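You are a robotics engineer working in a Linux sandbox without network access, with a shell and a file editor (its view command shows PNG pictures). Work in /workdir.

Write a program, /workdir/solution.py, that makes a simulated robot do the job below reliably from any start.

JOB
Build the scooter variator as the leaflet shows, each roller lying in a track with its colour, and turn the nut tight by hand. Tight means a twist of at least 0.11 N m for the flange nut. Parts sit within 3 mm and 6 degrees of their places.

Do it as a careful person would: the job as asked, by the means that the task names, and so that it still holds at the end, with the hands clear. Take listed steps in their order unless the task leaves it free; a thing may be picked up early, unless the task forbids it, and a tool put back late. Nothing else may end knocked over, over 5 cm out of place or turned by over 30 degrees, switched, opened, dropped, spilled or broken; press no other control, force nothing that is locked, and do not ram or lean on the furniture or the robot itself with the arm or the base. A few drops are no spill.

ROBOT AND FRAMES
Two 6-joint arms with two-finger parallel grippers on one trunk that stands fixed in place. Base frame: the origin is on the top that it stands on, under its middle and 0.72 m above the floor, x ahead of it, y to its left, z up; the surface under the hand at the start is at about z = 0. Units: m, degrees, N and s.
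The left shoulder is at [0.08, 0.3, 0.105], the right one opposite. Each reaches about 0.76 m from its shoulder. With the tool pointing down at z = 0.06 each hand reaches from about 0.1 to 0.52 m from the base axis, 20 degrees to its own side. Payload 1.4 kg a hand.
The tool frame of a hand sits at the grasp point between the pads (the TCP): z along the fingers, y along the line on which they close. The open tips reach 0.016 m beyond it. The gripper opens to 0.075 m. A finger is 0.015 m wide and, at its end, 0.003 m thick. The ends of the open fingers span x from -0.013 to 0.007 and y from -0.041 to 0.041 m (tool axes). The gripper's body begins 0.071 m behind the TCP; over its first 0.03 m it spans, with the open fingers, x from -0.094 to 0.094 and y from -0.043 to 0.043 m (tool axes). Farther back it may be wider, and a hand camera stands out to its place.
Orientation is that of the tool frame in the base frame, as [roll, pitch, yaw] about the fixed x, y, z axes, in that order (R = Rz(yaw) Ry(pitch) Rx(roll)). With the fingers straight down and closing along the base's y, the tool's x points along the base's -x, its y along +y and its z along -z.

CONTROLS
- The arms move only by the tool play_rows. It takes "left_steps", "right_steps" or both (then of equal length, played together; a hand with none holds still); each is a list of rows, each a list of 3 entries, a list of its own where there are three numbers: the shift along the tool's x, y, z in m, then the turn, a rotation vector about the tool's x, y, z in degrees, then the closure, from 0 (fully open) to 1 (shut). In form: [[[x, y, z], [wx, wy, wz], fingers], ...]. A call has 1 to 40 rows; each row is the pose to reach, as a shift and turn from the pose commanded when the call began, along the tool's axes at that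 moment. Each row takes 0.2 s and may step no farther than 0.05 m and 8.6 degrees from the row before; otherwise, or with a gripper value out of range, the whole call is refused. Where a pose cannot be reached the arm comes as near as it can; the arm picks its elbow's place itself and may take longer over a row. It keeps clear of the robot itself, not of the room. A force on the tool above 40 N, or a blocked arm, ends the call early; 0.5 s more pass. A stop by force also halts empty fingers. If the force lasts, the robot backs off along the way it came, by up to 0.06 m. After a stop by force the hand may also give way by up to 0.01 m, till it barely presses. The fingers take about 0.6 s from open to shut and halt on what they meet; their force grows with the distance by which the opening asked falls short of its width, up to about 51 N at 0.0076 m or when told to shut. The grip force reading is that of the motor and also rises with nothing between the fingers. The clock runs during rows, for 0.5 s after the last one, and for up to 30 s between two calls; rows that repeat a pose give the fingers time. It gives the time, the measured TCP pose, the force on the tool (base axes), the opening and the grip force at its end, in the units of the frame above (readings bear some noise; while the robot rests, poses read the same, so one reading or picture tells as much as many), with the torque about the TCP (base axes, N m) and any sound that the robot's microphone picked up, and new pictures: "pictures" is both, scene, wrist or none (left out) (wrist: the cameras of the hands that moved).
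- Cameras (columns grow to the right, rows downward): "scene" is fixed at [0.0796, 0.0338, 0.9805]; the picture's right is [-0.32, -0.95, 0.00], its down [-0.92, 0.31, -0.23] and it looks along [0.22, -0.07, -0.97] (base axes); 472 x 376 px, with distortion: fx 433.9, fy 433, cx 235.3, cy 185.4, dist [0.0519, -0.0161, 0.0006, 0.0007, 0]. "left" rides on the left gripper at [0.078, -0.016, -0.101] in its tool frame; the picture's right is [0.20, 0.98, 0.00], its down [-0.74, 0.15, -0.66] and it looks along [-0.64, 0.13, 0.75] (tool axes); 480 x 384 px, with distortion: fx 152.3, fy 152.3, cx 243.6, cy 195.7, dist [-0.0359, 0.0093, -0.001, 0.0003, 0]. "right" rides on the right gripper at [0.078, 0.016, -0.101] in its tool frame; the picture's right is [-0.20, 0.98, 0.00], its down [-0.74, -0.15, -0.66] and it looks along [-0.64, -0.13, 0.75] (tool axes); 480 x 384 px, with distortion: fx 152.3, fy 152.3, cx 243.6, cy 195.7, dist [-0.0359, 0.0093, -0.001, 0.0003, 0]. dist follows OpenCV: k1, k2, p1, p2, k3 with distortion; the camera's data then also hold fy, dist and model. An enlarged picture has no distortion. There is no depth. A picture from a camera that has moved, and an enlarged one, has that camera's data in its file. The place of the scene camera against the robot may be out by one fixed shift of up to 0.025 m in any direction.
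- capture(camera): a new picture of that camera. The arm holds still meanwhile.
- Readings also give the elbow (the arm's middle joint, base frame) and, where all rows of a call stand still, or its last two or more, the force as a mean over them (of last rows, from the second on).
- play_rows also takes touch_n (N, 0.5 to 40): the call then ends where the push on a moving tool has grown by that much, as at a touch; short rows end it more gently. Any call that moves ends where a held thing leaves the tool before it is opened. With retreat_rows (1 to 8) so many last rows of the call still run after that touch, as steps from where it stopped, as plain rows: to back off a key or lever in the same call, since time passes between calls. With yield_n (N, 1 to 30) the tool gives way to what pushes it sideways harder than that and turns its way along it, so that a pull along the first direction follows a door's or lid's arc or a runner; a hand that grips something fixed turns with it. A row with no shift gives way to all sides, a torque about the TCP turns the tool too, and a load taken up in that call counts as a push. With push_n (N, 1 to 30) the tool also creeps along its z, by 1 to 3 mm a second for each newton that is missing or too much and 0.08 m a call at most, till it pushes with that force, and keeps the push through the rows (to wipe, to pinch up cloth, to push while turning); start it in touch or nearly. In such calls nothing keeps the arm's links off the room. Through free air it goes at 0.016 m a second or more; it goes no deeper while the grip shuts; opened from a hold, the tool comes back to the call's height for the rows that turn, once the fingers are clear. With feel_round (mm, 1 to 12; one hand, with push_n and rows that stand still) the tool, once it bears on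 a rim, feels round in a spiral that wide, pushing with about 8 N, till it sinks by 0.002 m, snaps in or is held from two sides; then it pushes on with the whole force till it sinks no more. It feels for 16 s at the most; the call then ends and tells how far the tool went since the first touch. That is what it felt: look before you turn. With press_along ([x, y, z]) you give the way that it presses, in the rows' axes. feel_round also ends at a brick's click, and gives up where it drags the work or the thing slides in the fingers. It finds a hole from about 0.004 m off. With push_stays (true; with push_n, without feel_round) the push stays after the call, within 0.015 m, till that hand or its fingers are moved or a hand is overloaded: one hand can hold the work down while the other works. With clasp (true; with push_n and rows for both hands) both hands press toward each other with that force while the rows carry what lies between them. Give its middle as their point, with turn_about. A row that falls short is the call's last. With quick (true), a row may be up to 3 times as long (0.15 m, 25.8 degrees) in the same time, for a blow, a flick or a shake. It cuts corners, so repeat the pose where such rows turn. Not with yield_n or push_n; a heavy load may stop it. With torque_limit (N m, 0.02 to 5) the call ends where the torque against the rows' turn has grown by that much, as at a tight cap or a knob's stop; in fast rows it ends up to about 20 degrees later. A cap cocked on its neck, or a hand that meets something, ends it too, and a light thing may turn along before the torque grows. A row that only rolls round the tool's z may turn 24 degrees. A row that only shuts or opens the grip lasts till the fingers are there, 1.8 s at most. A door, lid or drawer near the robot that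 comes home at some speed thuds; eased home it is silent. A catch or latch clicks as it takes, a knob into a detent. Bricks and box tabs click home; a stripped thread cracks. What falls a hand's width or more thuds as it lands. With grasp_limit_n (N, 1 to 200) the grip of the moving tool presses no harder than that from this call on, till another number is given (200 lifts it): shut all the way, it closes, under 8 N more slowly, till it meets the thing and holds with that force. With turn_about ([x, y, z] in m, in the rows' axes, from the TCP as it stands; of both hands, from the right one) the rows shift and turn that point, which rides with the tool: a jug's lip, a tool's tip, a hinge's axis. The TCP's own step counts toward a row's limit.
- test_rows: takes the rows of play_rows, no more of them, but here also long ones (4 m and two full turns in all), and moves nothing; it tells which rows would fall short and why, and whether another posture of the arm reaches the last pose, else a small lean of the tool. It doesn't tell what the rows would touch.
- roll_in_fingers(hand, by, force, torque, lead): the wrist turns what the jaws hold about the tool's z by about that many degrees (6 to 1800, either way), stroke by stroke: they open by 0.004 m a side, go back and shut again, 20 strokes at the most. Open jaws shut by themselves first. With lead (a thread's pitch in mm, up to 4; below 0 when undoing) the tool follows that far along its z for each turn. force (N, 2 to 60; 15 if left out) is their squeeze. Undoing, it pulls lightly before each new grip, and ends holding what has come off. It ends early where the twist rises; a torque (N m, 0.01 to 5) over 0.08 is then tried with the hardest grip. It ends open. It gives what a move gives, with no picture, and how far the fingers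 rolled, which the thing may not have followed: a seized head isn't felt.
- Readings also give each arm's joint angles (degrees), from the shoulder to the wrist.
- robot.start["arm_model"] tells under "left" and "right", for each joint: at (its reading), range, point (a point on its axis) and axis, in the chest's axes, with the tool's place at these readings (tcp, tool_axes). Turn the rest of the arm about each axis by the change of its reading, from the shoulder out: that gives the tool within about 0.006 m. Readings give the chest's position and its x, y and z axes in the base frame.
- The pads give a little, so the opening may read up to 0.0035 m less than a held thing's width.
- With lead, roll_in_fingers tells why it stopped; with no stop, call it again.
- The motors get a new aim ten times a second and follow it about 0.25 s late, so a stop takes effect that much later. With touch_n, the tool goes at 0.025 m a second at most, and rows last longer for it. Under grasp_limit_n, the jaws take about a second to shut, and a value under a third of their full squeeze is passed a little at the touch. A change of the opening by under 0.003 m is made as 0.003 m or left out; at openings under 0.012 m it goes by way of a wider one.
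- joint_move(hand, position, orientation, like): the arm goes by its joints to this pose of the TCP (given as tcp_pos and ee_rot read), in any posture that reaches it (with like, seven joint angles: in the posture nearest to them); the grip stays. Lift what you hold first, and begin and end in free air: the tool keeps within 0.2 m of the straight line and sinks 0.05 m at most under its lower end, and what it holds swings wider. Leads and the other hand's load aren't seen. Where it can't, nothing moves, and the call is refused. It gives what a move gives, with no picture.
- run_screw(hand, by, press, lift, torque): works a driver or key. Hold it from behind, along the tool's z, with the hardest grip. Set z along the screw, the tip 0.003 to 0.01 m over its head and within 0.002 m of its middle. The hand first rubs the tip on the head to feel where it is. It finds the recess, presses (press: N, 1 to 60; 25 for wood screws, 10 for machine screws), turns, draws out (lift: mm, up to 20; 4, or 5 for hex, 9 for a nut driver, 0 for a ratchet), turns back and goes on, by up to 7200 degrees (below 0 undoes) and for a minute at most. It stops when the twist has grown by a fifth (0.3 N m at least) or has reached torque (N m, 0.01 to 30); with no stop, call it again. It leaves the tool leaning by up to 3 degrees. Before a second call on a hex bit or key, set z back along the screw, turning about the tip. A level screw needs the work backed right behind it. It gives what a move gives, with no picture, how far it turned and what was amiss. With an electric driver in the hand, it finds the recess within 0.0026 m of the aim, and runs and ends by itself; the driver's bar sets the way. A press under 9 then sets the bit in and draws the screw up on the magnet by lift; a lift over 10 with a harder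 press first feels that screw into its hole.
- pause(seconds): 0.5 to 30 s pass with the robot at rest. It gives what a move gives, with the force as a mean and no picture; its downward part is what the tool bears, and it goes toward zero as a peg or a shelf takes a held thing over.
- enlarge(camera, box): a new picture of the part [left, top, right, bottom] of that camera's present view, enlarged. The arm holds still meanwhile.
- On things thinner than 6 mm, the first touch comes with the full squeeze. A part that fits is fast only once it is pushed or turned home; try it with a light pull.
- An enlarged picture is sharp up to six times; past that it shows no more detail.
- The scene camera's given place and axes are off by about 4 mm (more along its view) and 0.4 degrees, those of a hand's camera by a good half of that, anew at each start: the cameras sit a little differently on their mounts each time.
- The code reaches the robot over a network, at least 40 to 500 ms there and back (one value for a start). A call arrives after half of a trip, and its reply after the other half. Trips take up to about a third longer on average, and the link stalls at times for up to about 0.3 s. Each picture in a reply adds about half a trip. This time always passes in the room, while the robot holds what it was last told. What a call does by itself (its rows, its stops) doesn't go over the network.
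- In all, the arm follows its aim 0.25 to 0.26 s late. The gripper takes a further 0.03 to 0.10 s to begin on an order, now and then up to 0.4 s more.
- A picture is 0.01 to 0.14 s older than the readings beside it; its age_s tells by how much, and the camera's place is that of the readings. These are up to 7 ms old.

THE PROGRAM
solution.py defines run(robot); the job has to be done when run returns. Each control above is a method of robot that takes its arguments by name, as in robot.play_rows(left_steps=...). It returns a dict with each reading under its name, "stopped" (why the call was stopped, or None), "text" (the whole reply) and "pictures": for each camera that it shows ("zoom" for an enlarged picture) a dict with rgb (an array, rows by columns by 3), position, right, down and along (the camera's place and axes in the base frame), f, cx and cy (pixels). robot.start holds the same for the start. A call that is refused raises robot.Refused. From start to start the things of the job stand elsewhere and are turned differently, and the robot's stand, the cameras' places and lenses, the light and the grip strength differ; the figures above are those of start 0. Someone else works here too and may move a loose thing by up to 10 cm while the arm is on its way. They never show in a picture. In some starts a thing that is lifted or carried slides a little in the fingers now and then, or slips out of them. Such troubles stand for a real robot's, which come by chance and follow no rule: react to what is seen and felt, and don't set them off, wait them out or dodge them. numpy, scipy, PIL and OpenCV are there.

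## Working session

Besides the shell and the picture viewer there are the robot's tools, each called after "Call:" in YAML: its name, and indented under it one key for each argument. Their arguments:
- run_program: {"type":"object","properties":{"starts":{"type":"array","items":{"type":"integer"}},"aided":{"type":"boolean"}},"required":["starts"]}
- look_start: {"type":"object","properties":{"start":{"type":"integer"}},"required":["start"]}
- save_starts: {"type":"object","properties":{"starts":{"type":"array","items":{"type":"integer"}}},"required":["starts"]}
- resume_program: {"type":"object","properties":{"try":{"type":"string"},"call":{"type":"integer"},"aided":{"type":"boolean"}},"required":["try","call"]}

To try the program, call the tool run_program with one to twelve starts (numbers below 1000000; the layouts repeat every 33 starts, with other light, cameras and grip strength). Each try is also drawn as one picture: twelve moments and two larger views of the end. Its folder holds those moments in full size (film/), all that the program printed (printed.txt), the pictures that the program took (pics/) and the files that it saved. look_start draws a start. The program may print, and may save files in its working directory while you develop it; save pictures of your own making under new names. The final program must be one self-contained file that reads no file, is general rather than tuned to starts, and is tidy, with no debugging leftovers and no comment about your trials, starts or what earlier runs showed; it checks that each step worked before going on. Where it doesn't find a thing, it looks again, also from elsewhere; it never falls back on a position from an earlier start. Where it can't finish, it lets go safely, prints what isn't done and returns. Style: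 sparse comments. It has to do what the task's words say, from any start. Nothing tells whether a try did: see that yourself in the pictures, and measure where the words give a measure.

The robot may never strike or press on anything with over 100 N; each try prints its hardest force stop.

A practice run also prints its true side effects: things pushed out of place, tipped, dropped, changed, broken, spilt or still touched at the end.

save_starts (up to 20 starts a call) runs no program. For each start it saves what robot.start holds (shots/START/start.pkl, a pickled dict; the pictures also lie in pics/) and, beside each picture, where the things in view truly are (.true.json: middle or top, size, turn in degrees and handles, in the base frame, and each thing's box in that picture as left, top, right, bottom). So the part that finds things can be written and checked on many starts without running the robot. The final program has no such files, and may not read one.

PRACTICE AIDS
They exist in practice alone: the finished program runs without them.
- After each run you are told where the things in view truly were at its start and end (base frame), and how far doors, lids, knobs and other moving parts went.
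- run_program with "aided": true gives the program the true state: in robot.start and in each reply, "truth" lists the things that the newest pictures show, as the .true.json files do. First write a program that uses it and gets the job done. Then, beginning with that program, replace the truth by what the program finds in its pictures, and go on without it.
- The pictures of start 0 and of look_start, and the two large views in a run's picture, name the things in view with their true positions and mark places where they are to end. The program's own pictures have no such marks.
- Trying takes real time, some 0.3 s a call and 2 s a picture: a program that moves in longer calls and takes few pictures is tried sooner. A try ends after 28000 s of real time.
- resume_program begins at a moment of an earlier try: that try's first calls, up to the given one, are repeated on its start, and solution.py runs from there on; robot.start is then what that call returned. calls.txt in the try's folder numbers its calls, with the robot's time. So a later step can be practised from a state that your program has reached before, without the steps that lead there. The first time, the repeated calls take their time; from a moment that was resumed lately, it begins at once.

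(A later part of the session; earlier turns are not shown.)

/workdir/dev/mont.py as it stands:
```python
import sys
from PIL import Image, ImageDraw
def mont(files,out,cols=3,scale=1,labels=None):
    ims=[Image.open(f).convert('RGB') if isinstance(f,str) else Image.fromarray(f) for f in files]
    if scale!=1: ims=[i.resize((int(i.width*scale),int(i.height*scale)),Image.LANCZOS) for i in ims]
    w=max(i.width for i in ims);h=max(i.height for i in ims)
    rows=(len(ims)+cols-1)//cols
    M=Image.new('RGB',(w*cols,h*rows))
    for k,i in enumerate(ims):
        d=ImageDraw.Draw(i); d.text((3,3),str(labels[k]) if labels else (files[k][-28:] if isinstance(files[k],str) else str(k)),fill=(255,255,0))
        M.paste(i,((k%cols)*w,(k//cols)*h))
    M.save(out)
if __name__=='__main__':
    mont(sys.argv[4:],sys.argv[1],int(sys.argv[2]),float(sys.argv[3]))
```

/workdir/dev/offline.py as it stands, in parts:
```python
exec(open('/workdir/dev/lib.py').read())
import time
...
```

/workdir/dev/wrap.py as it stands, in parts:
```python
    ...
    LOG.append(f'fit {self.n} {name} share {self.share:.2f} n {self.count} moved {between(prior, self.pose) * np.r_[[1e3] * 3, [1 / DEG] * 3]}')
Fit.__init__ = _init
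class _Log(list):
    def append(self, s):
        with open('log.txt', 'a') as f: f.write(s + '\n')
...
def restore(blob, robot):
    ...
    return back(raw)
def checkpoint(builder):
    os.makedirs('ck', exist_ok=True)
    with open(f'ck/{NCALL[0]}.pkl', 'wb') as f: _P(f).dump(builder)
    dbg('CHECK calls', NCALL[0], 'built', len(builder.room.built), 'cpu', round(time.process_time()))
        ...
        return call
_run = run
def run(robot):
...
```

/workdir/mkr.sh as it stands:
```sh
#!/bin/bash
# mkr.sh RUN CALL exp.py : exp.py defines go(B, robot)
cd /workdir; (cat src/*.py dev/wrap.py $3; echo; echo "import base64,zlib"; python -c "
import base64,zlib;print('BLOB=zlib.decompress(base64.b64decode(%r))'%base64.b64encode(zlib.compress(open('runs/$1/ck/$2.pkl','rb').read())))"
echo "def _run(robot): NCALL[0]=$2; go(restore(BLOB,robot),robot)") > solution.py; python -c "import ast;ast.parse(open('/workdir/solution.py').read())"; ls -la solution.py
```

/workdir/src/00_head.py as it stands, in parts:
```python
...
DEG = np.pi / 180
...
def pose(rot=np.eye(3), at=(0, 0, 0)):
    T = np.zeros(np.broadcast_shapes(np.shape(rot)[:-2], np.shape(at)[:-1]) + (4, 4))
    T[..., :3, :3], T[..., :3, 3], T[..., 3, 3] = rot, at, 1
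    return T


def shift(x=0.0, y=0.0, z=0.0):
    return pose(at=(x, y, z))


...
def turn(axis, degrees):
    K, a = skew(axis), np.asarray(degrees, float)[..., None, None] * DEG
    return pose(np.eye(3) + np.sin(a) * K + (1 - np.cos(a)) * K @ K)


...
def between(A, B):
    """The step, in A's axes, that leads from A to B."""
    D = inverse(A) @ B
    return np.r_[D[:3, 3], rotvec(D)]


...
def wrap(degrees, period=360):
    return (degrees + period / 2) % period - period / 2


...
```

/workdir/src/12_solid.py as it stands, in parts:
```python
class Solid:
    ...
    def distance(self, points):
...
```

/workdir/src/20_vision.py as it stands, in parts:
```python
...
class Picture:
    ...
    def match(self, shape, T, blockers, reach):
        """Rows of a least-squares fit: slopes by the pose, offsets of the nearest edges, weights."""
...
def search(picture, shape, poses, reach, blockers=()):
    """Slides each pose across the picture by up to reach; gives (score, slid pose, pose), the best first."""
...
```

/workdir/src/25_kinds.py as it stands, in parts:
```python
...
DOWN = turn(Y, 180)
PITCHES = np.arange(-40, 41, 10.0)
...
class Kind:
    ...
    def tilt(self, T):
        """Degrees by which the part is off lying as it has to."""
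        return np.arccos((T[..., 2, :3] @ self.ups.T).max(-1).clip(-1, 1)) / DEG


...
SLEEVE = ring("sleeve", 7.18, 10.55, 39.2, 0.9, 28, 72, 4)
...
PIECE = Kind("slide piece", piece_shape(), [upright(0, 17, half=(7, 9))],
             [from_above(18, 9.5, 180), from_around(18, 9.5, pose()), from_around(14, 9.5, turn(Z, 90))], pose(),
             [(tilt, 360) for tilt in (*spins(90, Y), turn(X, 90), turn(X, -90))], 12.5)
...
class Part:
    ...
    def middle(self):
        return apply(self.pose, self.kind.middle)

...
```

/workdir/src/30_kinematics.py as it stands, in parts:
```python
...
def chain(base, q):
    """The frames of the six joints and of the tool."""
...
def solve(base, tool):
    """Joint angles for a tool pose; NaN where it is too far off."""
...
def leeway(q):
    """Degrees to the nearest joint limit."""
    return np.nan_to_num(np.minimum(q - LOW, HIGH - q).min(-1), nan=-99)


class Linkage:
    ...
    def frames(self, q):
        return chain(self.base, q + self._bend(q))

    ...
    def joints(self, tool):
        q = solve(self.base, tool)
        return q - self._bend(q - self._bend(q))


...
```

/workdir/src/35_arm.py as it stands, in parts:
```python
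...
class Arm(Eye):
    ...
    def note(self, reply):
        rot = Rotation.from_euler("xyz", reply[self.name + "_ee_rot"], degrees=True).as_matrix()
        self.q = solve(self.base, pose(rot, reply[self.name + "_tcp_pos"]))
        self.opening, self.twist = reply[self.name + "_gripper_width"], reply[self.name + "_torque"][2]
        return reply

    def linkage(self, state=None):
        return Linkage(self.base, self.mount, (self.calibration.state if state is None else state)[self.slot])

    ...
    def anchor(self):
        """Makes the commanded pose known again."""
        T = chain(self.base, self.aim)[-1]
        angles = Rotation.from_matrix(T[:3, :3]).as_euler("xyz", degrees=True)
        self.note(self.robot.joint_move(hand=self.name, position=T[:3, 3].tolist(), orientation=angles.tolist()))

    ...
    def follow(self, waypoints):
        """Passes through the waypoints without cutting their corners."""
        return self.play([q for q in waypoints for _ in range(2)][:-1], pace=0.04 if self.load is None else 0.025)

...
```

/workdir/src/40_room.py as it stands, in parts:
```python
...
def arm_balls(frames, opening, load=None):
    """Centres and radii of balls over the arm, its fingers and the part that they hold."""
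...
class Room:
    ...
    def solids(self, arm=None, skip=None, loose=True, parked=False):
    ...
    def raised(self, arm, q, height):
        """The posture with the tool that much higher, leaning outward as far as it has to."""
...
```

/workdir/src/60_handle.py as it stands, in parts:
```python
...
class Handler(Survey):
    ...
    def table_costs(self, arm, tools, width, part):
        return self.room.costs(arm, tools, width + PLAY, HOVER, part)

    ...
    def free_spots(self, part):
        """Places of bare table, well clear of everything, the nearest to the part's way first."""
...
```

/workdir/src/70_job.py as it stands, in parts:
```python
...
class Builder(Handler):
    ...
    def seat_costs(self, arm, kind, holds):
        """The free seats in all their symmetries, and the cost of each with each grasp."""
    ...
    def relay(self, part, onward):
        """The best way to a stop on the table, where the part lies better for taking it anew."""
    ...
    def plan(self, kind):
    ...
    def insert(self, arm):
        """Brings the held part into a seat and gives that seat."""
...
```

Call:
run_program:
  starts: [2,7,8,10,14]

```text
start 2: the program ran to its end; ended at 1448 s after 1027 calls; force stops 0; side effects: none; picture: runs/020_start2/film.png
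truly, at the start (base frame, m): long steel sleeve middle [0.122, -0.155, 0.019], turned -100.0 degrees; red roller middle [0.278, -0.021, 0.019], turned 174.0 degrees; red roller middle [0.272, -0.076, 0.019], turned 174.0 degrees; red roller middle [0.267, -0.131, 0.019], turned 174.0 degrees; green roller middle [0.369, -0.012, 0.019], turned 173.0 degrees; green roller middle [0.362, -0.066, 0.019], turned 173.0 degrees; green roller middle [0.356, -0.121, 0.019], turned 173.0 degrees; notched ramp plate middle [0.306, -0.637, 0.006], turned -71.0 degrees; white slide piece middle [0.4, -0.177, 0.009], turned -101.0 degrees; white slide piece middle [0.076, -0.64, 0.009], turned -12.0 degrees; white slide piece middle [0.383, -0.286, 0.009], turned -81.0 degrees; short black spacer middle [0.369, -0.448, 0.004], turned 153.0 degrees; flange nut middle [0.184, -0.424, 0.006], turned 21.0 degrees; leaflet middle [0.601, -0.361, 0.133], turned -86.0 degrees; grooved roller strip middle [0.362, -0.066, 0.006], turned -97.0 degrees; grooved roller strip middle [0.272, -0.076, 0.006], turned -96.0 degrees
truly, at the end (base frame, m): notched ramp plate middle [0.295, -0.3, 0.068], turned 149.0 degrees; white slide piece middle [0.251, -0.3, 0.067], turned 180.0 degrees; white slide piece middle [0.316, -0.264, 0.067], turned 60.0 degrees; white slide piece middle [0.316, -0.336, 0.067], turned -60.0 degrees; short black spacer middle [0.295, -0.3, 0.078], turned 17.0 degrees; flange nut middle [0.295, -0.3, 0.088], turned -93.0 degrees
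Setback: the nut is not where it was

start 7: the program ran to its end; ended at 875 s after 721 calls; force stops 0; side effects: none; picture: runs/020_start7/film.png
truly, at the start (base frame, m): long steel sleeve middle [0.255, -0.253, 0.019], turned 118.0 degrees; red roller middle [0.147, 0.19, 0.019], turned -176.0 degrees; red roller middle [0.151, 0.136, 0.019], turned -176.0 degrees; red roller middle [0.154, 0.081, 0.019], turned -176.0 degrees; green roller middle [0.382, 0.308, 0.019], turned -173.0 degrees; green roller middle [0.389, 0.253, 0.019], turned -173.0 degrees; green roller middle [0.396, 0.198, 0.019], turned -173.0 degrees; notched ramp plate middle [0.431, -0.347, 0.006], turned 72.0 degrees; white slide piece middle [0.337, -0.318, 0.009], turned 20.0 degrees; white slide piece middle [0.105, -0.19, 0.009], turned -167.0 degrees; white slide piece middle [0.162, -0.332, 0.009], turned -88.0 degrees; short black spacer middle [0.413, -0.116, 0.004], turned -96.0 degrees; flange nut middle [0.323, -0.123, 0.006], turned -121.0 degrees; grooved roller strip middle [0.389, 0.253, 0.006], turned -83.0 degrees; grooved roller strip middle [0.15, 0.136, 0.006], turned -86.0 degrees; leaflet middle [0.576, 0.019, 0.133], turned -83.0 degrees
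truly, at the end (base frame, m): notched ramp plate middle [0.295, 0.0, 0.068], turned 150.0 degrees; white slide piece middle [0.316, -0.036, 0.067], turned -60.0 degrees; white slide piece middle [0.105, -0.19, 0.009], turned -167.0 degrees; white slide piece middle [0.162, -0.332, 0.009], turned -88.0 degrees; short black spacer middle [0.413, -0.116, 0.004], turned -96.0 degrees; grooved roller strip middle [0.15, 0.136, 0.006], turned -86.0 degrees; grooved roller strip middle [0.389, 0.253, 0.006], turned -83.0 degrees
Setback: the right arm can't get there
Setback: the slide piece is not where it was
Setback: the slide piece is not where it was
solution.py:746: RuntimeWarning: invalid value encountered in cast
  box = np.round([centre - half, centre + half]).astype(int).ravel().tolist()
FAILED Refused('-9223372036854775808 is not a number from 0 to 480')

start 8: the program ran to its end; ended at 1567 s after 955 calls; force stops 0; side effects: none; picture: runs/020_start8/film.png
truly, at the start (base frame, m): long steel sleeve middle [0.414, 0.096, 0.019], turned 171.0 degrees; red roller middle [0.223, 0.329, 0.019], turned 165.0 degrees; red roller middle [0.209, 0.275, 0.019], turned 165.0 degrees; red roller middle [0.195, 0.222, 0.019], turned 165.0 degrees; green roller middle [0.367, 0.334, 0.019], turned 168.0 degrees; green roller middle [0.355, 0.28, 0.019], turned 168.0 degrees; green roller middle [0.344, 0.226, 0.019], turned 168.0 degrees; notched ramp plate middle [0.256, -0.178, 0.006], turned -147.0 degrees; white slide piece middle [0.206, 0.028, 0.009], turned 121.0 degrees; white slide piece middle [0.115, 0.072, 0.009], turned -27.0 degrees; white slide piece middle [0.429, 0.136, 0.009], turned -146.0 degrees; short black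 spacer middle [0.161, -0.037, 0.004], turned 2.0 degrees; flange nut middle [0.277, -0.329, 0.006], turned 124.0 degrees; grooved roller strip middle [0.355, 0.28, 0.006], turned -102.0 degrees; grooved roller strip middle [0.208, 0.275, 0.006], turned -105.0 degrees; leaflet middle [0.602, 0.062, 0.133], turned -91.0 degrees
truly, at the end (base frame, m): long steel sleeve middle [0.295, 0.05, 0.043], turned -120.0 degrees; red roller middle [0.316, 0.062, 0.053], turned 30.0 degrees; red roller middle [0.295, 0.025, 0.053], turned -90.0 degrees; red roller middle [0.274, 0.062, 0.053], turned -29.0 degrees; green roller middle [0.315, 0.038, 0.053], turned -30.0 degrees; green roller middle [0.295, 0.074, 0.053], turned -90.0 degrees; green roller middle [0.275, 0.038, 0.053], turned -150.0 degrees; notched ramp plate middle [0.295, 0.05, 0.068], turned 30.0 degrees; white slide piece middle [0.316, 0.012, 0.067], turned -60.0 degrees; white slide piece middle [0.316, 0.086, 0.067], turned 59.0 degrees; white slide piece middle [0.253, 0.05, 0.067], turned 179.0 degrees; short black spacer middle [0.295, 0.05, 0.078], turned -114.0 degrees; flange nut middle [0.295, 0.05, 0.088], turned -32.0 degrees; grooved roller strip middle [0.208, 0.275, 0.006], turned -105.0 degrees; grooved roller strip middle [0.355, 0.28, 0.006], turned -102.0 degrees
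Setback: the sleeve can't be made out in the fingers
Setback: the sleeve slipped
Setback: the slide piece is not where it was
Setback: the spacer is not where it was

start 10: the program ran to its end; ended at 1879 s after 1745 calls; force stops 3, the hardest at 42 N; side effects: none; picture: runs/020_start10/film.png
truly, at the start (base frame, m): long steel sleeve middle [0.279, -0.457, 0.019], turned -56.0 degrees; red roller middle [0.1, 0.029, 0.019], turned -140.0 degrees; red roller middle [0.135, -0.014, 0.019], turned -140.0 degrees; red roller middle [0.17, -0.056, 0.019], turned -140.0 degrees; green roller middle [0.358, 0.12, 0.019], turned -178.0 degrees; green roller middle [0.36, 0.065, 0.019], turned -178.0 degrees; green roller middle [0.361, 0.01, 0.019], turned -178.0 degrees; notched ramp plate middle [0.443, -0.139, 0.006], turned -2.0 degrees; white slide piece middle [0.168, -0.24, 0.009], turned 87.0 degrees; white slide piece middle [0.28, -0.543, 0.009], turned -123.0 degrees; white slide piece middle [0.356, -0.524, 0.009], turned -160.0 degrees; short black spacer middle [0.333, -0.397, 0.004], turned -116.0 degrees; leaflet middle [0.618, -0.179, 0.133], turned -90.0 degrees; grooved roller strip middle [0.359, 0.065, 0.006], turned -88.0 degrees; belt spray can middle [0.675, 0.3, 0.095], turned -65.0 degrees; grooved roller strip middle [0.135, -0.014, 0.006], turned -50.0 degrees
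truly, at the end (base frame, m): green roller middle [0.317, -0.212, 0.053], turned 150.0 degrees; notched ramp plate middle [0.295, -0.2, 0.068], turned -91.0 degrees; white slide piece middle [0.316, -0.164, 0.067], turned 60.0 degrees; white slide piece middle [0.316, -0.237, 0.067], turned -60.0 degrees; white slide piece middle [0.253, -0.2, 0.067], turned -180.0 degrees; short black spacer middle [0.295, -0.2, 0.078], turned 106.0 degrees; flange nut middle [0.295, -0.2, 0.088], turned -90.0 degrees
Setback: the right arm was stopped in row 1 (right hand): the force on the tool passed its limit at 40 N (the readings are from after the stop); the commanded pose is now the measured one
Setback: the right arm was stopped in row 1 (right hand): the force on the tool passed its limit at 42 N (the readings are from after the stop); the commanded pose is now the measured one
Setback: the fingers don't get down to the red roller
Setback: the fixture can't be made out
Setback: the right arm was stopped in row 1 (right hand): the force on the tool passed its limit at 41 N (the readings are from after the stop); the commanded pose is now the measured one
Setback: the red roller is not where it was
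Setback: the red roller is not where it was
Setback: the red roller is not where it was

start 14: the program ran to its end; ended at 1845 s after 1105 calls; force stops 0; side effects: none; picture: runs/020_start14/film.png
truly, at the start (base frame, m): long steel sleeve middle [0.172, -0.179, 0.019], turned -80.0 degrees; red roller middle [0.188, 0.482, 0.019], turned 179.0 degrees; red roller middle [0.187, 0.427, 0.019], turned 179.0 degrees; red roller middle [0.186, 0.372, 0.019], turned 179.0 degrees; green roller middle [0.428, 0.497, 0.019], turned 169.0 degrees; green roller middle [0.417, 0.443, 0.019], turned 169.0 degrees; green roller middle [0.406, 0.389, 0.019], turned 169.0 degrees; notched ramp plate middle [0.393, -0.138, 0.006], turned 107.0 degrees; white slide piece middle [0.36, 0.318, 0.009], turned 67.0 degrees; white slide piece middle [0.187, 0.097, 0.009], turned 152.0 degrees; white slide piece middle [0.377, 0.081, 0.009], turned -180.0 degrees; short black spacer middle [0.498, 0.2, 0.004], turned -96.0 degrees; flange nut middle [0.366, 0.027, 0.006], turned -169.0 degrees; grooved roller strip middle [0.187, 0.427, 0.006], turned -91.0 degrees; grooved roller strip middle [0.417, 0.443, 0.006], turned -101.0 degrees
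truly, at the end (base frame, m): long steel sleeve middle [0.295, 0.2, 0.043], turned 175.0 degrees; red roller middle [0.274, 0.213, 0.053], turned 150.0 degrees; red roller middle [0.295, 0.176, 0.053], turned -89.0 degrees; red roller middle [0.317, 0.212, 0.053], turned 30.0 degrees; green roller middle [0.274, 0.188, 0.053], turned -149.0 degrees; green roller middle [0.295, 0.224, 0.053], turned 90.0 degrees; green roller middle [0.316, 0.188, 0.053], turned 150.0 degrees; notched ramp plate middle [0.295, 0.2, 0.068], turned 149.0 degrees; white slide piece middle [0.316, 0.164, 0.067], turned -61.0 degrees; white slide piece middle [0.317, 0.237, 0.067], turned 60.0 degrees; white slide piece middle [0.252, 0.2, 0.067], turned 180.0 degrees; short black spacer middle [0.295, 0.2, 0.078], turned 114.0 degrees; flange nut middle [0.295, 0.2, 0.088], turned -30.0 degrees; grooved roller strip middle [0.187, 0.427, 0.006], turned -91.0 degrees; grooved roller strip middle [0.417, 0.443, 0.006], turned -101.0 degrees
Setback: the sleeve is out of reach
Setback: the sleeve can't reach its seat as it is held
Setback: the red roller is not where it was
Setback: the fingers missed the red roller
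Setback: the green roller is not where it was
```

```bash
cd /workdir && cat > dev/sb.sh <<'E'
#!/bin/bash
# sb.sh RUNDIR [before]
grep -v '^fit\|^ident\|^CHECK\|^twist\|^stroke' runs/$1/log.txt | cut -c1-${3:-170} | grep -B${2:-4} 'SETBACK\|BLOCKED\|NOT HOME\|Traceback\|RELAY'
E
chmod +x dev/sb.sh; for s in 7 8 14; do echo "=========== $s"; dev/sb.sh 020_start$s 4; done; tail -22 runs/020_start7/log.txt | grep -v '^ *[~^]' | cut -c1-150
```

```text
=========== 7
table slide piece 0.93/0.00 0.93/0.06
   moved [-0.27  0.15 -0.   -0.   -0.   -1.07] contrast 1.00 tilt 0.0 [ 107.8  -192.44    8.5 ]
table slide piece 0.93/0.00 0.93/0.06
   moved [-0.04  0.1  -0.   -0.   -0.    0.05] contrast 1.00 tilt 0.0 [ 107.86 -192.53    8.5 ]
SETBACK the right arm can't get there call 551 tip [ 116.84 -176.85   39.32] fixture [300.09  -4.71]
plan slide piece 2.9 right lean 10.0 tilt 0.0
table slide piece
SETBACK the slide piece is not where it was call 579 tip [  52.64 -142.09   66.47] fixture [300.09  -4.71]
plan slide piece 5.2 right lean 10.0 tilt 0.0
table slide piece
SETBACK the slide piece is not where it was call 605 tip [ 31.26  44.74 144.62] fixture [300.09  -4.71]
Traceback (most recent call last):
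=========== 8
table sleeve 0.85/0.00 0.85/0.06
   moved [ 0.43 -0.43  0.    0.    0.   -0.03] contrast 0.67 tilt 0.0 [421.81 102.    19.6 ]
pick sleeve left short -0.0 [0.99 0.61 0.03 0.18 0.12 0.03]
load sleeve 0.81 126 1 depth 0.82 astray 0.7 raw [ 0.59  0.02  1.39 -0.29  0.51 -0.  ] fused [ 0.8   0.04  0.88 -0.11  0.56 -0.  ] w 19.8
SETBACK the sleeve can't be made out in the fingers call 81 tip [420.64 102.67  58.34] fixture [302.86  54.66]
CALL 82 play_rows stopped in row 1 (left hand): the held thing left the tool; the commanded pose is now the measured one | clock: 153.0 left_tcp_pos: [0.417, 0.0981, 0.07
SETBACK the sleeve slipped call 83 tip [420.54 101.98  63.12] fixture [302.86  54.66]
plan sleeve 8.5 left lean 40.0 tilt 90.0 RELAY [0.44 0.22] 10.0 40.0
--
aim slide piece [ 0.07 -0.15 -0.14] [ 0.14 -0.17  0.43] [ 44.  30. -16.  80.  -0. 102.]
entered slide piece -0.7 [-0.14 -0.03 -5.76] [ 2.35 -1.75 -6.53]
lowered slide piece 0.9 [-2.    1.16  2.08] [-1.57  0.94 20.84]
seated slide piece 0.88 98 [ 1.77  0.3  -0.95  0.61 -0.52  0.83] [ 22.19 -37.84  56.75] tilt 0.8
plan slide piece 8.9 right lean 40.0 tilt 90.0 RELAY [ 0.17 -0.11] 10.0 40.0
table slide piece
SETBACK the slide piece is not where it was call 635 tip [ 152.21 -230.02   40.52] fixture [302.92  54.14]
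--
lowered slide piece 2.0 [0.92 1.15 0.97] [ 0.09  0.45 19.45]
seated slide piece 0.84 119 [-0.67  0.19 -0.45  0.09  0.83  0.35] [-41.43  -0.19  57.25] tilt 0.8
plan spacer 2.0 left lean 0.0 tilt 0.0
table spacer
SETBACK the spacer is not where it was call 689 tip [170.47 -32.49  36.14] fixture [302.91  54.12]
=========== 14
dots [ 11.61 -11.     7.29  -5.77   7.39  -7.18] []
SETBACK the sleeve is out of reach call 85 tip [229.83 302.7  185.72] fixture [285.63 202.93]
--
   moved [ 1.09  1.12 -0.   -0.   -0.    0.  ] contrast 0.75 tilt 0.0 [ 166.9  -178.69   19.6 ]
pick sleeve left short -1.8 [-1.04 -0.11  1.8   0.13 -0.2   0.09]
load sleeve 0.87 130 1 depth -0.25 astray 0.9 raw [-1.11  0.22 -1.04 -0.67 -0.03  0.01] fused [-1.06  0.24 -0.92 -0.37 -0.16  0.  ] w 20.0
load sleeve 0.89 134 0 depth 0.08 astray 0.9 raw [-1.29  0.26 -0.75 -0.7   0.16  0.  ] fused [-1.14  0.26 -0.78 -0.4  -0.01  0.  ] w 20.0
SETBACK the sleeve can't reach its seat as it is held call 146 tip [ 166.95 -176.86   63.33] fixture [285.63 202.93]
--
seated red roller 0.77 142 [ 0.   -0.2   1.29  3.07 -0.    1.3 ] [-21.75  12.33  54.29] tilt 3.1
   colour 1.00
plan red roller 1.7 left lean 0.0 tilt 0.0
table red roller
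SETBACK the red roller is not where it was call 292 tip [175.26 424.    53.02] fixture [285.82 202.74]
--
entered red roller -0.2 [-0.04  0.08 -3.28] [ 0.85 -0.47 -2.46]
lowered red roller -0.2 [-0.04  0.08 -3.28] [ 0.85 -0.47 -2.46]
seated red roller 0.69 84 [-2.72 -0.16  5.34  0.47  0.    1.49] [17.94 10.17 57.09] tilt 0.1
   colour 0.36
NOT HOME
--
   moved [-0.22 -0.27  0.08 -0.26  0.   -0.71] contrast 0.67 tilt 0.0 [303.61 212.56  57.04]
table red roller 0.67/0.00 0.68/0.12
   moved [19.91 -1.61 -7.24  0.07 -0.    0.19] contrast 1.00 tilt 0.0 [322.51 222.25  57.04]
pick red roller left short -0.4 [1.02 0.53 0.4  0.08 0.06 0.33]
SETBACK the fingers missed the red roller call 417 tip [322.83 221.02  54.67] fixture [286.03 202.53]
--
entered green roller 0.5 [-0.26 -0.11 -3.97] [ 2.84 -0.29  4.59]
lowered green roller 0.2 [-0.54 -0.69 -3.69] [-0.18 -0.08  6.09]
seated green roller 0.61 67 [-8.96 -0.79 11.    0.43  0.    1.64] [13.49 -8.71 64.  ] tilt 0.4
   colour 0.33
NOT HOME
--
plan green roller 4.3 left lean 0.0 tilt 0.0
table green roller 0.60/0.00
   moved [ 2.58 -0.27 -0.    0.    0.    0.11] contrast 0.83 tilt 0.0 [301.92 193.06  64.3 ]
table green roller
SETBACK the green roller is not where it was call 604 tip [301.72 194.58  79.24] fixture [286.   202.53]
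--
aim spacer [-0.21 -0.62  1.46] [ 0.09 -0.2   0.02] [ -6. -11.  29.  68.  10. -95.]
entered spacer -0.1 [  0.47   0.32 -15.9 ] [  0.24   1.52 -17.88]
lowered spacer 1.8 [0.5  0.86 1.17] [ 0.34  0.51 20.49]
seated spacer 0.83 102 [ 0.31  0.03  0.14 -0.42 -0.01 -0.  ] [-0.25 -0.18 73.14] tilt 0.4
plan nut 29.1 left lean 40.0 tilt 180.0 RELAY [ 0.34 -0.02] 100.0 40.0
    if self.inspect(eye, kind, self.vacant(kind, TRACK_SEATS if kind in ROLLERS else SEATS[kind])):
  File "solution.py", line 1668, in inspect
    fixture, T = self.sight_seated(arm, kind, seat)
  File "solution.py", line 1631, in sight_seated
    fixture = self.look_at_fixture(arm)
  File "solution.py", line 1585, in look_at_fixture
    fixture = self.sight_fixture(arm, arm.zoom(apply(self.fixture(), 0.055 * Z), 0.08))
  File "solution.py", line 747, in zoom
    return Picture(self.robot.enlarge(camera=self.name, box=box)["pictures"]["zoom"])
  File "solution.py", line 1860, in call
    r = f(**k); NCALL[0] += 1
Refused: -9223372036854775808 is not a number from 0 to 480
```

```bash
cd /workdir && dev/sb.sh 020_start10 5; cat runs/020_*/log.txt | grep '^ident' | awk '{k=$2" "$3; i=4; if($3=="red"||$3=="green"||$3=="ramp"||$3=="slide"){i=5}; print k, int($i*10)/10, "c" int($(i+2)*10)/10, "t" $(i+4)}' | sort | uniq -c | awk '$1>1{printf "%s; ", $0}' | tr -s ' ' | cut -c1-3500
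```

```text
aim red roller [ 0.33 -0.18  0.72] [ 0.07  0.   -0.  ] [ 27.   1.  24.  66.   1. -66.]
entered red roller 0.2 [ 0.12  0.34 -3.72] [-0.37  0.78 -3.35]
lowered red roller 0.2 [ 0.12  0.34 -3.72] [-0.37  0.78 -3.35]
seated red roller 0.75 136 [-1.28  0.33  2.22 -3.07  0.   -2.67] [ -0.33 -26.28  55.22] tilt 3.1
   colour 1.00
NOT HOME
--
load red roller 0.77 59 0 depth -1.20 astray 0.4 raw [ 0.94  0.04 -0.8  -0.14  0.2   0.19] fused [ 0.51 -0.03 -0.2  -0.01  0.04  0.01] w 13.0
aim red roller [  1.34  -0.33 -14.7 ] [ 0.25  0.   -0.08] [ 27.   0.  22.  70.   0. -65.]
load red roller 0.77 60 0 depth -0.73 astray 0.2 raw [ 0.72  0.02 -0.39 -0.23  0.1  -0.12] fused [ 0.46 -0.02 -0.04 -0.02  0.03 -0.01] w 13.0
aim red roller [-0.75  2.83 -5.26] [2.19 0.   0.2 ] [ 29.   1.  24.  67.   4. -63.]
CALL 302 play_rows stopped in row 1 (right hand): the force on the tool passed its limit at 40 N (the readings are from after the stop); the commanded pose is now the mea
SETBACK the right arm was stopped in row 1 (right hand): the force on the tool passed its limit at 40 N (the readings are from after the stop); the commanded pose is now 
--
load red roller 0.74 43 0 depth -0.53 astray 0.2 raw [ 1.11 -0.02  0.15  0.01  0.04  0.13] fused [ 0.98 -0.03  0.29  0.    0.07  0.01] w 13.0
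aim red roller [ -0.87   2.86 -13.79] [0.38 0.   0.21] [ 20.  -3.  25.  67.  -9. -72.]
load red roller 0.81 46 0 depth -0.42 astray 0.3 raw [ 1.15  0.02  0.31 -0.28  0.11  0.07] fused [ 1.04  0.    0.41 -0.02  0.09  0.01] w 13.0
aim red roller [-2.03  1.84 -5.78] [4.54 0.   0.6 ] [ 23.  -5.  29.  62.  -5. -68.]
CALL 402 play_rows stopped in row 1 (right hand): the force on the tool passed its limit at 42 N (the readings are from after the stop); the commanded pose is now the mea
SETBACK the right arm was stopped in row 1 (right hand): the force on the tool passed its limit at 42 N (the readings are from after the stop); the commanded pose is now 
--
table red roller 0.81/0.00 0.81/0.06
   moved [-1.97 -1.18 -0.    0.    0.   -0.89] contrast 1.00 tilt 0.0 [ 351.44 -320.12    8.95]
table red roller 0.82/0.00 0.82/0.06
   moved [-0.13 -0.11  0.    0.    0.   -0.24] contrast 1.00 tilt 0.0 [ 351.55 -320.25    8.95]
pick red roller right short 3.7 [-0.15 -1.1  -3.7   0.89  0.08  0.02]
SETBACK the fingers don't get down to the red roller call 464 tip [ 352.9  -320.12   10.65] fixture [ 303.22 -201.53]
--
load red roller 0.84 46 0 depth -0.31 astray 0.4 raw [-0.02  0.08 -0.39  0.14  0.09 -0.33] fused [-0.17  0.02 -0.16  0.01 -0.   -0.02] w 13.0
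aim red roller [  1.05  -0.04 -11.11] [-0.08  0.    0.2 ] [ 7. -5. 28. 69.  0. 95.]
load hidden
aim red roller [-1.89 -2.95 -6.53] [-2.95  0.   -0.5 ] [ 5. -6. 32. 64. -4. 92.]
load red roller 0.79 50 0 depth 0.55 astray 0.5 raw [-0.4  -0.07  0.38  0.81 -0.14  0.23] fused [-0.17 -0.03  0.05  0.06 -0.01  0.01] w 13.0
SETBACK the fixture can't be made out call 555 tip [ 303.57 -221.98   62.2 ] fixture [ 302.9  -201.67]
--
load hidden
aim red roller [-3.33 -6.02 -2.71] [-8.36  0.02 -1.7 ] [ -1. -11.  40.  56. -14.  87.]
load red roller 0.72 51 0 depth 0.28 astray 0.2 raw [ 0.24 -0.09  0.49  0.17 -0.05  0.16] fused [ 0.4  -0.03  0.24  0.01  0.03  0.01] w 13.0
aim red roller [-1.32 -4.01 -6.2 ] [-10.96   0.1   -3.72] [-13.  -8.  45.  52. -31.  76.]
entered red roller 15.2 [  0.43  -1.51 -18.67] [31.35 35.01 63.52]
BLOCKED red roller 0
--
load red roller 0.79 60 0 depth -1.48 astray 0.5 raw [ 1.06  0.25 -1.04  0.09  0.19 -0.06] fused [ 0.43  0.08 -0.15  0.    0.03 -0.  ] w 13.0
aim red roller [-1.3  -1.06 -6.11] [-0.57  0.02  3.86] [-21.  15.  36.  66. -47.  59.]
load red roller 0.86 65 0 depth -1.20 astray 0.4 raw [ 0.92  0.2  -0.79  0.01  0.15  0.15] fused [ 0.41  0.06 -0.09 -0.    0.03  0.01] w 13.0
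aim red roller [ -5.38   2.69 -12.57] [-7.02  0.18  6.89] [-26.  26.  38.  70. -61.  48.]
CALL 759 play_rows stopped in row 1 (right hand): the force on the tool passed its limit at 41 N (the readings are from after the stop); the commanded pose is now the mea
SETBACK the right arm was stopped in row 1 (right hand): the force on the tool passed its limit at 41 N (the readings are from after the stop); the commanded pose is now 
--
aim red roller [-0.37  0.06  0.09] [ 0.15  0.   -0.09] [24. 14. 10. 68.  0. -8.]
entered red roller 0.2 [-0.44 -0.28 -3.73] [ 0.74 -1.25 -1.91]
lowered red roller 0.2 [-0.44 -0.28 -3.73] [ 0.74 -1.25 -1.91]
seated red roller 0.72 77 [ 1.18 -0.31  0.55  0.07 -0.    0.97] [20.47 12.17 53.55] tilt 0.1
   colour 0.38
plan red roller 7.0 left lean 20.0 tilt 0.0 RELAY [0.11 0.13] 0.0 0.0
table red roller
SETBACK the red roller is not where it was call 866 tip [-39.43 780.76  52.18] fixture [ 302.02 -202.16]
plan red roller 5.1 left lean 0.0 tilt 0.0 RELAY [0.11 0.13] 0.0 0.0
table red roller
SETBACK the red roller is not where it was call 899 tip [-70.32 412.27  49.7 ] fixture [ 302.02 -202.16]
plan red roller 5.6 left lean 10.0 tilt 0.0 RELAY [0.14 0.13] 0.0 0.0
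table red roller
SETBACK the red roller is not where it was call 959 tip [-42.22 419.47  50.67] fixture [ 302.02 -202.16]
--
load hidden
aim green roller [ -0.28   1.2  -11.33] [ 0.01  0.   -0.09] [12.  9. 13. 70.  0. 40.]
load hidden
aim green roller [-0.62  0.08  0.75] [-0.14  0.    0.01] [13.  9. 15. 68.  0. 40.]
entered green roller 2.5 [-0.35 -0.54 -5.99] [ 2.81 -1.08  2.68]
BLOCKED green roller 0
load hidden
aim green roller [ -0.48  -0.71 -11.04] [-0.23  0.   -0.03] [12.  9. 13. 70.  0. 40.]
load hidden
aim green roller [-0.23  0.16  1.08] [-0.3   0.    0.05] [12.  9. 16. 67.  0. 40.]
entered green roller 2.1 [ 0.14 -0.34 -5.58] [2.35 0.37 2.77]
BLOCKED green roller 0
load hidden
aim green roller [  1.89  -1.15 -10.11] [-0.13  0.   -0.01] [12.  9. 13. 70. -0. 40.]
load hidden
aim green roller [ 0.06 -0.39  0.23] [-0.12  0.    0.05] [12. 10. 15. 68. -0. 40.]
entered green roller 3.0 [-0.07 -0.21 -6.53] [1.8  0.68 3.54]
BLOCKED green roller 1.2
 2 left red 0.5 c0.6 t0.0; 2 left red 0.8 c1 t0.0; 3 left red 0.9 c1 t0.0; 3 left sleeve 0.5 c0.4 t90.0; 2 left sleeve 0.5 c0.5 t90.0; 2 left slide 0.8 c0.9 t0.0; 2 left slide 0.8 c1 t0.0; 9 right nut 0.9 c1 t0.0; 14 right red 0.5 c0.6 t0.0; 4 right red 0.5 c0.7 t0.0; 7 right red 0.6 c0.7 t0.0; 2 right red 0.7 c0.9 t0.0; 8 right red 0.7 c1 t0.0; 4 right red 0.8 c1 t0.0; 5 right sleeve 0.5 c0.4 t90.0; 12 right sleeve 0.5 c0.5 t90.0; 10 right sleeve 0.6 c0.5 t90.0; 2 right sleeve 0.7 c0.5 t90.0; 2 right sleeve 0.8 c0.5 t90.0; 3 right slide 0.5 c0.5 t180.0; 2 right slide 0.5 c0.5 t90.0; 2 right slide 0.5 c0.6 t0.0; 2 right slide 0.5 c0.6 t90.0; 2 right slide 0.8 c0.9 t0.0; 3 right slide 0.9 c0.9 t0.0; 7 right spacer 0.5 c0.4 t90.0; 3 right spacer 0.5 c0.5 t90.0; 3 right spacer 0.5 c0.6 t90.0; 10 right spacer 0.6 c0.4 t90.0; 25 scene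 green 0.6 c1 t0.0; 29 scene green 0.7 c1 t0.0; 7 scene nut 0.5 c0.4 t111.0; 2 scene nut 0.5 c0.6 t111.0; 9 scene nut 0.5 c1 t180.0; 3 scene nut 0.6 c0.4 t111.0; 2 scene nut 0.6 c1 t0.0; 2 scene nut 0.6 c1 t180.0; 2 scene nut 0.7 c1 t0.0; 7 scene nut 0.7 c1 t180.0; 4 scene nut 0.8 c1 t0.0; 12 scene ramp 0.9 c0.8 t0.0; 6 scene ramp 0.9 c0.9 t0.0; 2 scene red 0.5 c0.3 t0.0; 4 scene red 0.5 c0.4 t0.0; 2 scene red 0.5 c0.5 t0.0; 2 scene red 0.5 c1 t0.0; 12 scene red 0.6 c0.3 t0.0; 5 scene red 0.6 c1 t0.0; 12 scene red 0.7 c1 t0.0; 3 scene sleeve 0.5 c0.4 t90.0; 3 scene sleeve 0.5 c0.5 t90.0; 2 scene sleeve 0.5 c0.7 t0.0; 2 scene sleeve 0.5 c0.8 t0.0; 3 scene sleeve 0.6 c0.6 t90.0; 10 scene sleeve 0.8 c0.2 t90.0; 2 scene slide 0.6 c0.3 t90.0; 2 scene slide 0.6 c0.6 t90.0; 2 scene slide 0.6 c0.7 t90.0; 6 scene slide 0.7 c0.9 t0.0; 11 scene slide 0.7 c1 t0.0; 2 scene slide 0.8 c0.3 t90.0; 21 scene slide 0.8 c1 t0.0; 17 scene slide 0.9 c1 t0.0; 2 scene spacer 0.5 c0.3 t90.0; 5 scene spacer 0.5 c0.4 t90.0; 2 scene spacer 0.5 c0.5 t90.0; 2 scene spacer 0.5 c0.6 t90.0; 10 scene spacer 0.6 c0.4 t90.0; 3 scene spacer 0.6 c0.6 t90.0; 4 scene spacer 0.7 c0.4 t90.0; 6 scene spacer 0.8 c1 t0.0; 18 scene spacer 0.9 c1 t0.0; 
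```

```bash
cd /workdir && export OMP_NUM_THREADS=1; cat > dev/fitbefore.py <<'E'
import sys,re
sys.path.insert(0,'/workdir/dev')
from mont import mont
# fitbefore.py out cols scale run:pattern[:max] ...   best fit of the group just before each matching line
files=[]
for spec in sys.argv[4:]:
    run,pat,*n=spec.split(':'); got=[]; group=[]
    for l in open(f'/workdir/runs/{run}/log.txt'):
        m=re.match(r'fit (\d+) (.*) share ([\d.]+)',l)
        if m:
            if group and group[-1][2]!=m[2]: group=[]
            group.append((float(m[3]),int(m[1]),m[2])); group=group[-3:]
        elif re.search(pat,l) and group: got.append(f'/workdir/runs/{run}/fits/{max(group)[1]:03d}.jpg')
    files+=got[:int(n[0])] if n else got
mont(files,sys.argv[1],int(sys.argv[2]),float(sys.argv[3]),labels=['']*len(files))
E
python dev/fitbefore.py view/z.png 4 0.75 "020_start14:NOT HOME" "020_start10:NOT HOME:1" "020_start10:colour 0.3:1" "020_start8:sleeve can.t be made" "020_start8:^ident.*slide.*tilt 90:3" "020_start14:ident scene nut.*tilt 180:1" "020_start7:^ident.*slide.*contrast (0.[7-9]|1.0).* \[ *[35]\d\.:2" "020_start8:spacer is not"; awk '/SETBACK the right arm can/,/SETBACK the slide/' runs/020_start7/log.txt | grep '^ident' | cut -c1-120 | head -20
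```

```text
ident scene spacer 0.91 contrast 1.00 tilt 0.0 [ 416.4  -121.68    4.  ]
ident scene nut 0.56 contrast 1.00 tilt 180.0 [ 414.78 -120.75    6.  ]
ident scene spacer 0.52 contrast 0.58 tilt 0.0 [ 328.14 -128.07    4.  ]
ident scene nut 0.71 contrast 1.00 tilt 0.0 [ 326.16 -128.29    6.  ]
ident scene sleeve 0.86 contrast 0.23 tilt 90.0 [-87.39 206.31  10.54]
ident scene slide piece 0.57 contrast 0.33 tilt 90.0 [-75.74 200.11   9.03]
ident scene spacer 0.69 contrast 0.46 tilt 90.0 [-72.2  204.61  12.97]
ident scene sleeve 0.80 contrast 0.23 tilt 90.0 [-106.11 -583.05   10.54]
ident scene spacer 0.78 contrast 0.69 tilt 90.0 [ -85.28 -612.02   12.97]
ident scene slide piece 0.51 contrast 0.75 tilt 90.0 [ 85.36 202.93   9.03]
ident scene spacer 0.61 contrast 0.65 tilt 90.0 [ 63.16 201.38  12.97]
ident scene sleeve 0.67 contrast 0.60 tilt 90.0 [108.68 276.97  10.54]
ident scene slide piece 0.67 contrast 0.60 tilt 90.0 [130.69 287.41   9.03]
ident scene spacer 0.53 contrast 0.33 tilt 90.0 [134.72 258.34  12.97]
ident scene nut 0.52 contrast 0.58 tilt 111.0 [126.95 274.33   9.73]
ident scene spacer 0.70 contrast 0.48 tilt 90.0 [ 304.98 -165.33   12.97]
ident right sleeve 0.71 contrast 0.73 tilt 90.0 [229.21 -65.34  10.54]
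ident right slide piece 0.55 contrast 0.92 tilt 0.0 [220.43 -77.18   8.5 ]
ident right sleeve 0.66 contrast 0.23 tilt 90.0 [-88.4  -34.13  10.54]
ident right spacer 0.62 contrast 0.44 tilt 90.0 [-72.64 -29.71  12.97]
```

View /workdir/view/z.png

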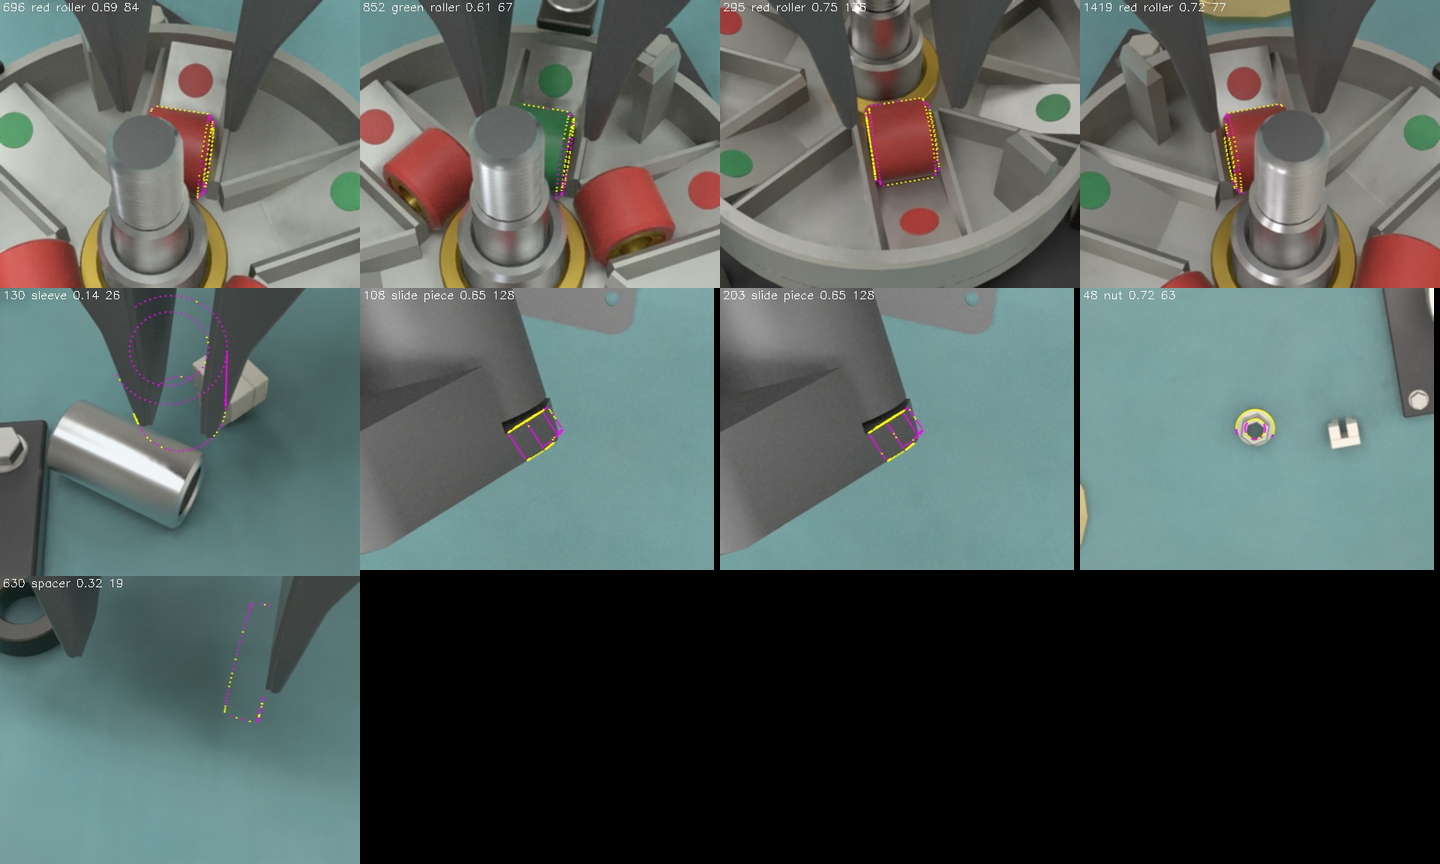

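```bash
cd /workdir && export OMP_NUM_THREADS=1; cat > dev/ck.py <<'E'
exec(open('/workdir/dev/lib.py').read())
import os,time
run=None
_w=open('/workdir/dev/wrap.py').read().replace('Fit.__init__ = _init','')
exec(_w[:_w.index('_run = run')])
def dbg(*a): print(*a)
def load(r,c=None):
    cs=sorted(int(f[:-4]) for f in os.listdir(f'/workdir/runs/{r}/ck'))
    c=max(x for x in cs if c is None or x<=c); print('checkpoint',c)
    return restore(open(f'/workdir/runs/{r}/ck/{c}.pkl','rb').read(),None)
E
cat > exp/d1.py <<'E'
exec(open('/workdir/dev/ck.py').read())
B=load('020_start14',85)
part=[p for p in B.room.loose if p.kind is SLEEVE][0]
onward={arm:B.seat_costs(arm,SLEEVE,SLEEVE.grips[0].holds)[1].min(0) for arm in B.arms}
for arm in B.arms:
    c=B.table_costs(arm,part.pose@SLEEVE.grips[0].holds,.021,part)
    print(arm.name,c.reshape(9,-1).min(1),onward[arm].reshape(9,-1).min(1))
print(B.free_spots(part)[:,:2].T, B.bare.mean())
t=time.time(); w=B.relay(part,onward); print(w.cost,time.time()-t)
B=load('020_start7',545)
w=B.plan(PIECE); a=w.arm
for h in 0,.015,.035: print(a.linkage().joints(shift(z=h)@w.part.pose@w.hold))
E
python exp/d1.py; sed -n 540,552p runs/020_start7/calls.txt | tr '\n' ';'
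```

```text
checkpoint 85
left [inf inf inf inf inf inf inf inf inf] [2.36 1.96 1.59 1.26 1.04 1.36 1.74 2.19 4.23]
right [inf inf inf inf inf inf inf inf inf] [2.34  inf  inf  inf  inf  inf  inf  inf 4.5 ]
[[ 0.26  0.29  0.14  0.29  0.26  0.23  0.44  0.44  0.26  0.23  0.32  0.44  0.29  0.44  0.32  0.23  0.44  0.23  0.11  0.17]
 [ 0.34  0.37  0.16  0.43  0.46  0.07  0.25  0.31  0.04  0.04  0.49  0.13  0.52  0.1   0.52  0.55  0.07 -0.02  0.01 -0.02]] 0.46796435742971887
inf 0.13999438285827637
checkpoint 533
plan slide piece 2.8 right lean 10.0 tilt 0.0
[ 61.33 -34.27  59.74  58.24   4.01  47.34]
[ 61.25 -35.04  56.59  62.15   4.    47.26]
[ 61.15 -35.56  52.23  67.02   3.99  47.15]
540 625.7 s play_rows;541 626.6 s play_rows;542 627.5 s play_rows;543 628.4 s play_rows;544 629.3 s play_rows;545 630.1 s play_rows;546 631.0 s play_rows;547 631.9 s play_rows;548 632.9 s play_rows;549 633.8 s play_rows;550 634.7 s play_rows;551 635.6 s play_rows;552 636.7 s play_rows;
```

```bash
cd /workdir && export OMP_NUM_THREADS=1; cat > exp/d1.py <<'E'
exec(open('/workdir/dev/ck.py').read())
B=load('020_start14',85)
for p in B.room.loose: print(p.kind.name,p.middle()*1e3,p.kind.tilt(p.pose).round())
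part=[p for p in B.room.loose if p.kind is SLEEVE][0]
a=B.arms[1]; T=part.pose@SLEEVE.grips[0].holds; q=a.linkage().joints(T); ok=leeway(q)>1.5; print(ok.sum())
for s in B.room.solids(a,part,parked=True):
    c,r=arm_balls(a.linkage().frames(q[ok]),.032); g=(s.distance(c)-r).min(1)
    if g.max()<0.01: print(s.sizes,s.pose[:3,3],g.max())
E
python exp/d1.py; cat > exp/tr.py <<'E'
def go(B, robot):
    a=B.arms[1]; rng=np.random.default_rng(0)
    a.note(robot.pause(seconds=.5)); a.aim=a.q; a.anchor()
    a.follow([B.room.raised(a,a.q,.1)])
    out=[]
    for k in range(260):
        r=rng.uniform(.08,.2); sw=rng.uniform(20,70); 
        T=shift(*a.base[:2,3],rng.uniform(.018,.06))@turn(Z,sw)@shift(r)@turn(Z,rng.uniform(-110,110))@DOWN@turn(Y,rng.choice(PITCHES))
        q=solve(a.base,T)
        if leeway(q)<2: continue
        here=chain(a.base,a.aim)[-1]
        mid=chain(a.base,np.r_[q[0],-10,20,70,q[4]/2,q[5]])[-1]
        rows=[[s[:3].tolist(),(s[3:]/DEG).tolist(),.5] for s in [between(here,x) for x in (mid,shift(z=.03)@T,T)]]
        try: t=robot.test_rows(right_steps=rows)
        except robot.Refused as e: t={'text':'REFUSED '+str(e)}
        out.append((q,t))
    pickle.dump(out,open('tr.pkl','wb')); print(out[0][1])
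E
./mkr.sh 020_start7 533 exp/tr.py
```

```text
checkpoint 85
green roller [414.6  501.1   19.15] 0.0
green roller [404.55 447.18  19.15] 0.0
green roller [394.46 393.05  19.15] 0.0
ramp plate [ 388.26 -137.13    7.15] 0.0
nut [356.97  28.8    6.  ] 180.0
slide piece [368.94  83.81   8.5 ] 0.0
slide piece [177.89  97.96   8.5 ] 0.0
slide piece [349.01 321.89   8.5 ] 0.0
spacer [488.96 204.62   4.  ] 0.0
sleeve [169.27 354.97  10.54] 90.0
red roller [172.07 422.98  19.15] 0.0
red roller [172.06 368.96  19.15] 0.0
red roller [174.21 483.1   19.15] 0.0
3
(-19, -6.5, 0.0, (22, 30), None) [0.17 0.37 0.02] 0.0052580527489081205
(0, 17, 0.0, (7, 9), None) [0.35 0.32 0.  ] -0.020004666763333796
(-7, 7, 9, (0, 0), None) [0.17 0.37 0.02] 0.009401128873112766
(0, 6, 0.0, (80, 80), None) [ 0.29  0.2  -0.  ] -0.0286403458278283
(0, 52.2, 56, (0, 0), None) [ 0.29  0.2  -0.  ] -0.05208298854060345
(0, 58, 56, (0, 0), 3.6) [ 0.29  0.2  -0.  ] -0.021168550838077352
(0, 74, 7, (0, 0), None) [ 0.29  0.2  -0.  ] -0.03353593537195695
(0, 95.1, 6, (0, 0), None) [ 0.29  0.2  -0.  ] -0.03294014630369601
(0, 13, 6.4, (0, 0), None) [ 0.22  0.27 -0.  ] -0.012246674609745403
(0, 70.2, 0.0, (5.3, 2), None) [ 0.31  0.24 -0.  ] 0.005713813639617819
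(0, 62, 0.0, (8.5, 7), None) [ 0.28  0.26 -0.  ] -0.016002517583184175
(0, 68, 7, (0, 0), None) [ 0.28  0.26 -0.  ] -0.01279794021726752
(0, 70.2, 0.0, (5.3, 2), None) [ 0.24  0.2  -0.  ] -0.0009599018661844011
(0, 62, 0.0, (8.5, 7), None) [ 0.23  0.17 -0.  ] -0.004751514811145635
(0, 68, 7, (0, 0), None) [ 0.23  0.17 -0.  ] -0.004612330223191935
(0, 70.2, 0.0, (5.3, 2), None) [ 0.31  0.16 -0.  ] -0.0007503283919038789
-rw-r--r-- 1 agent agent 125534 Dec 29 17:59 solution.py
```

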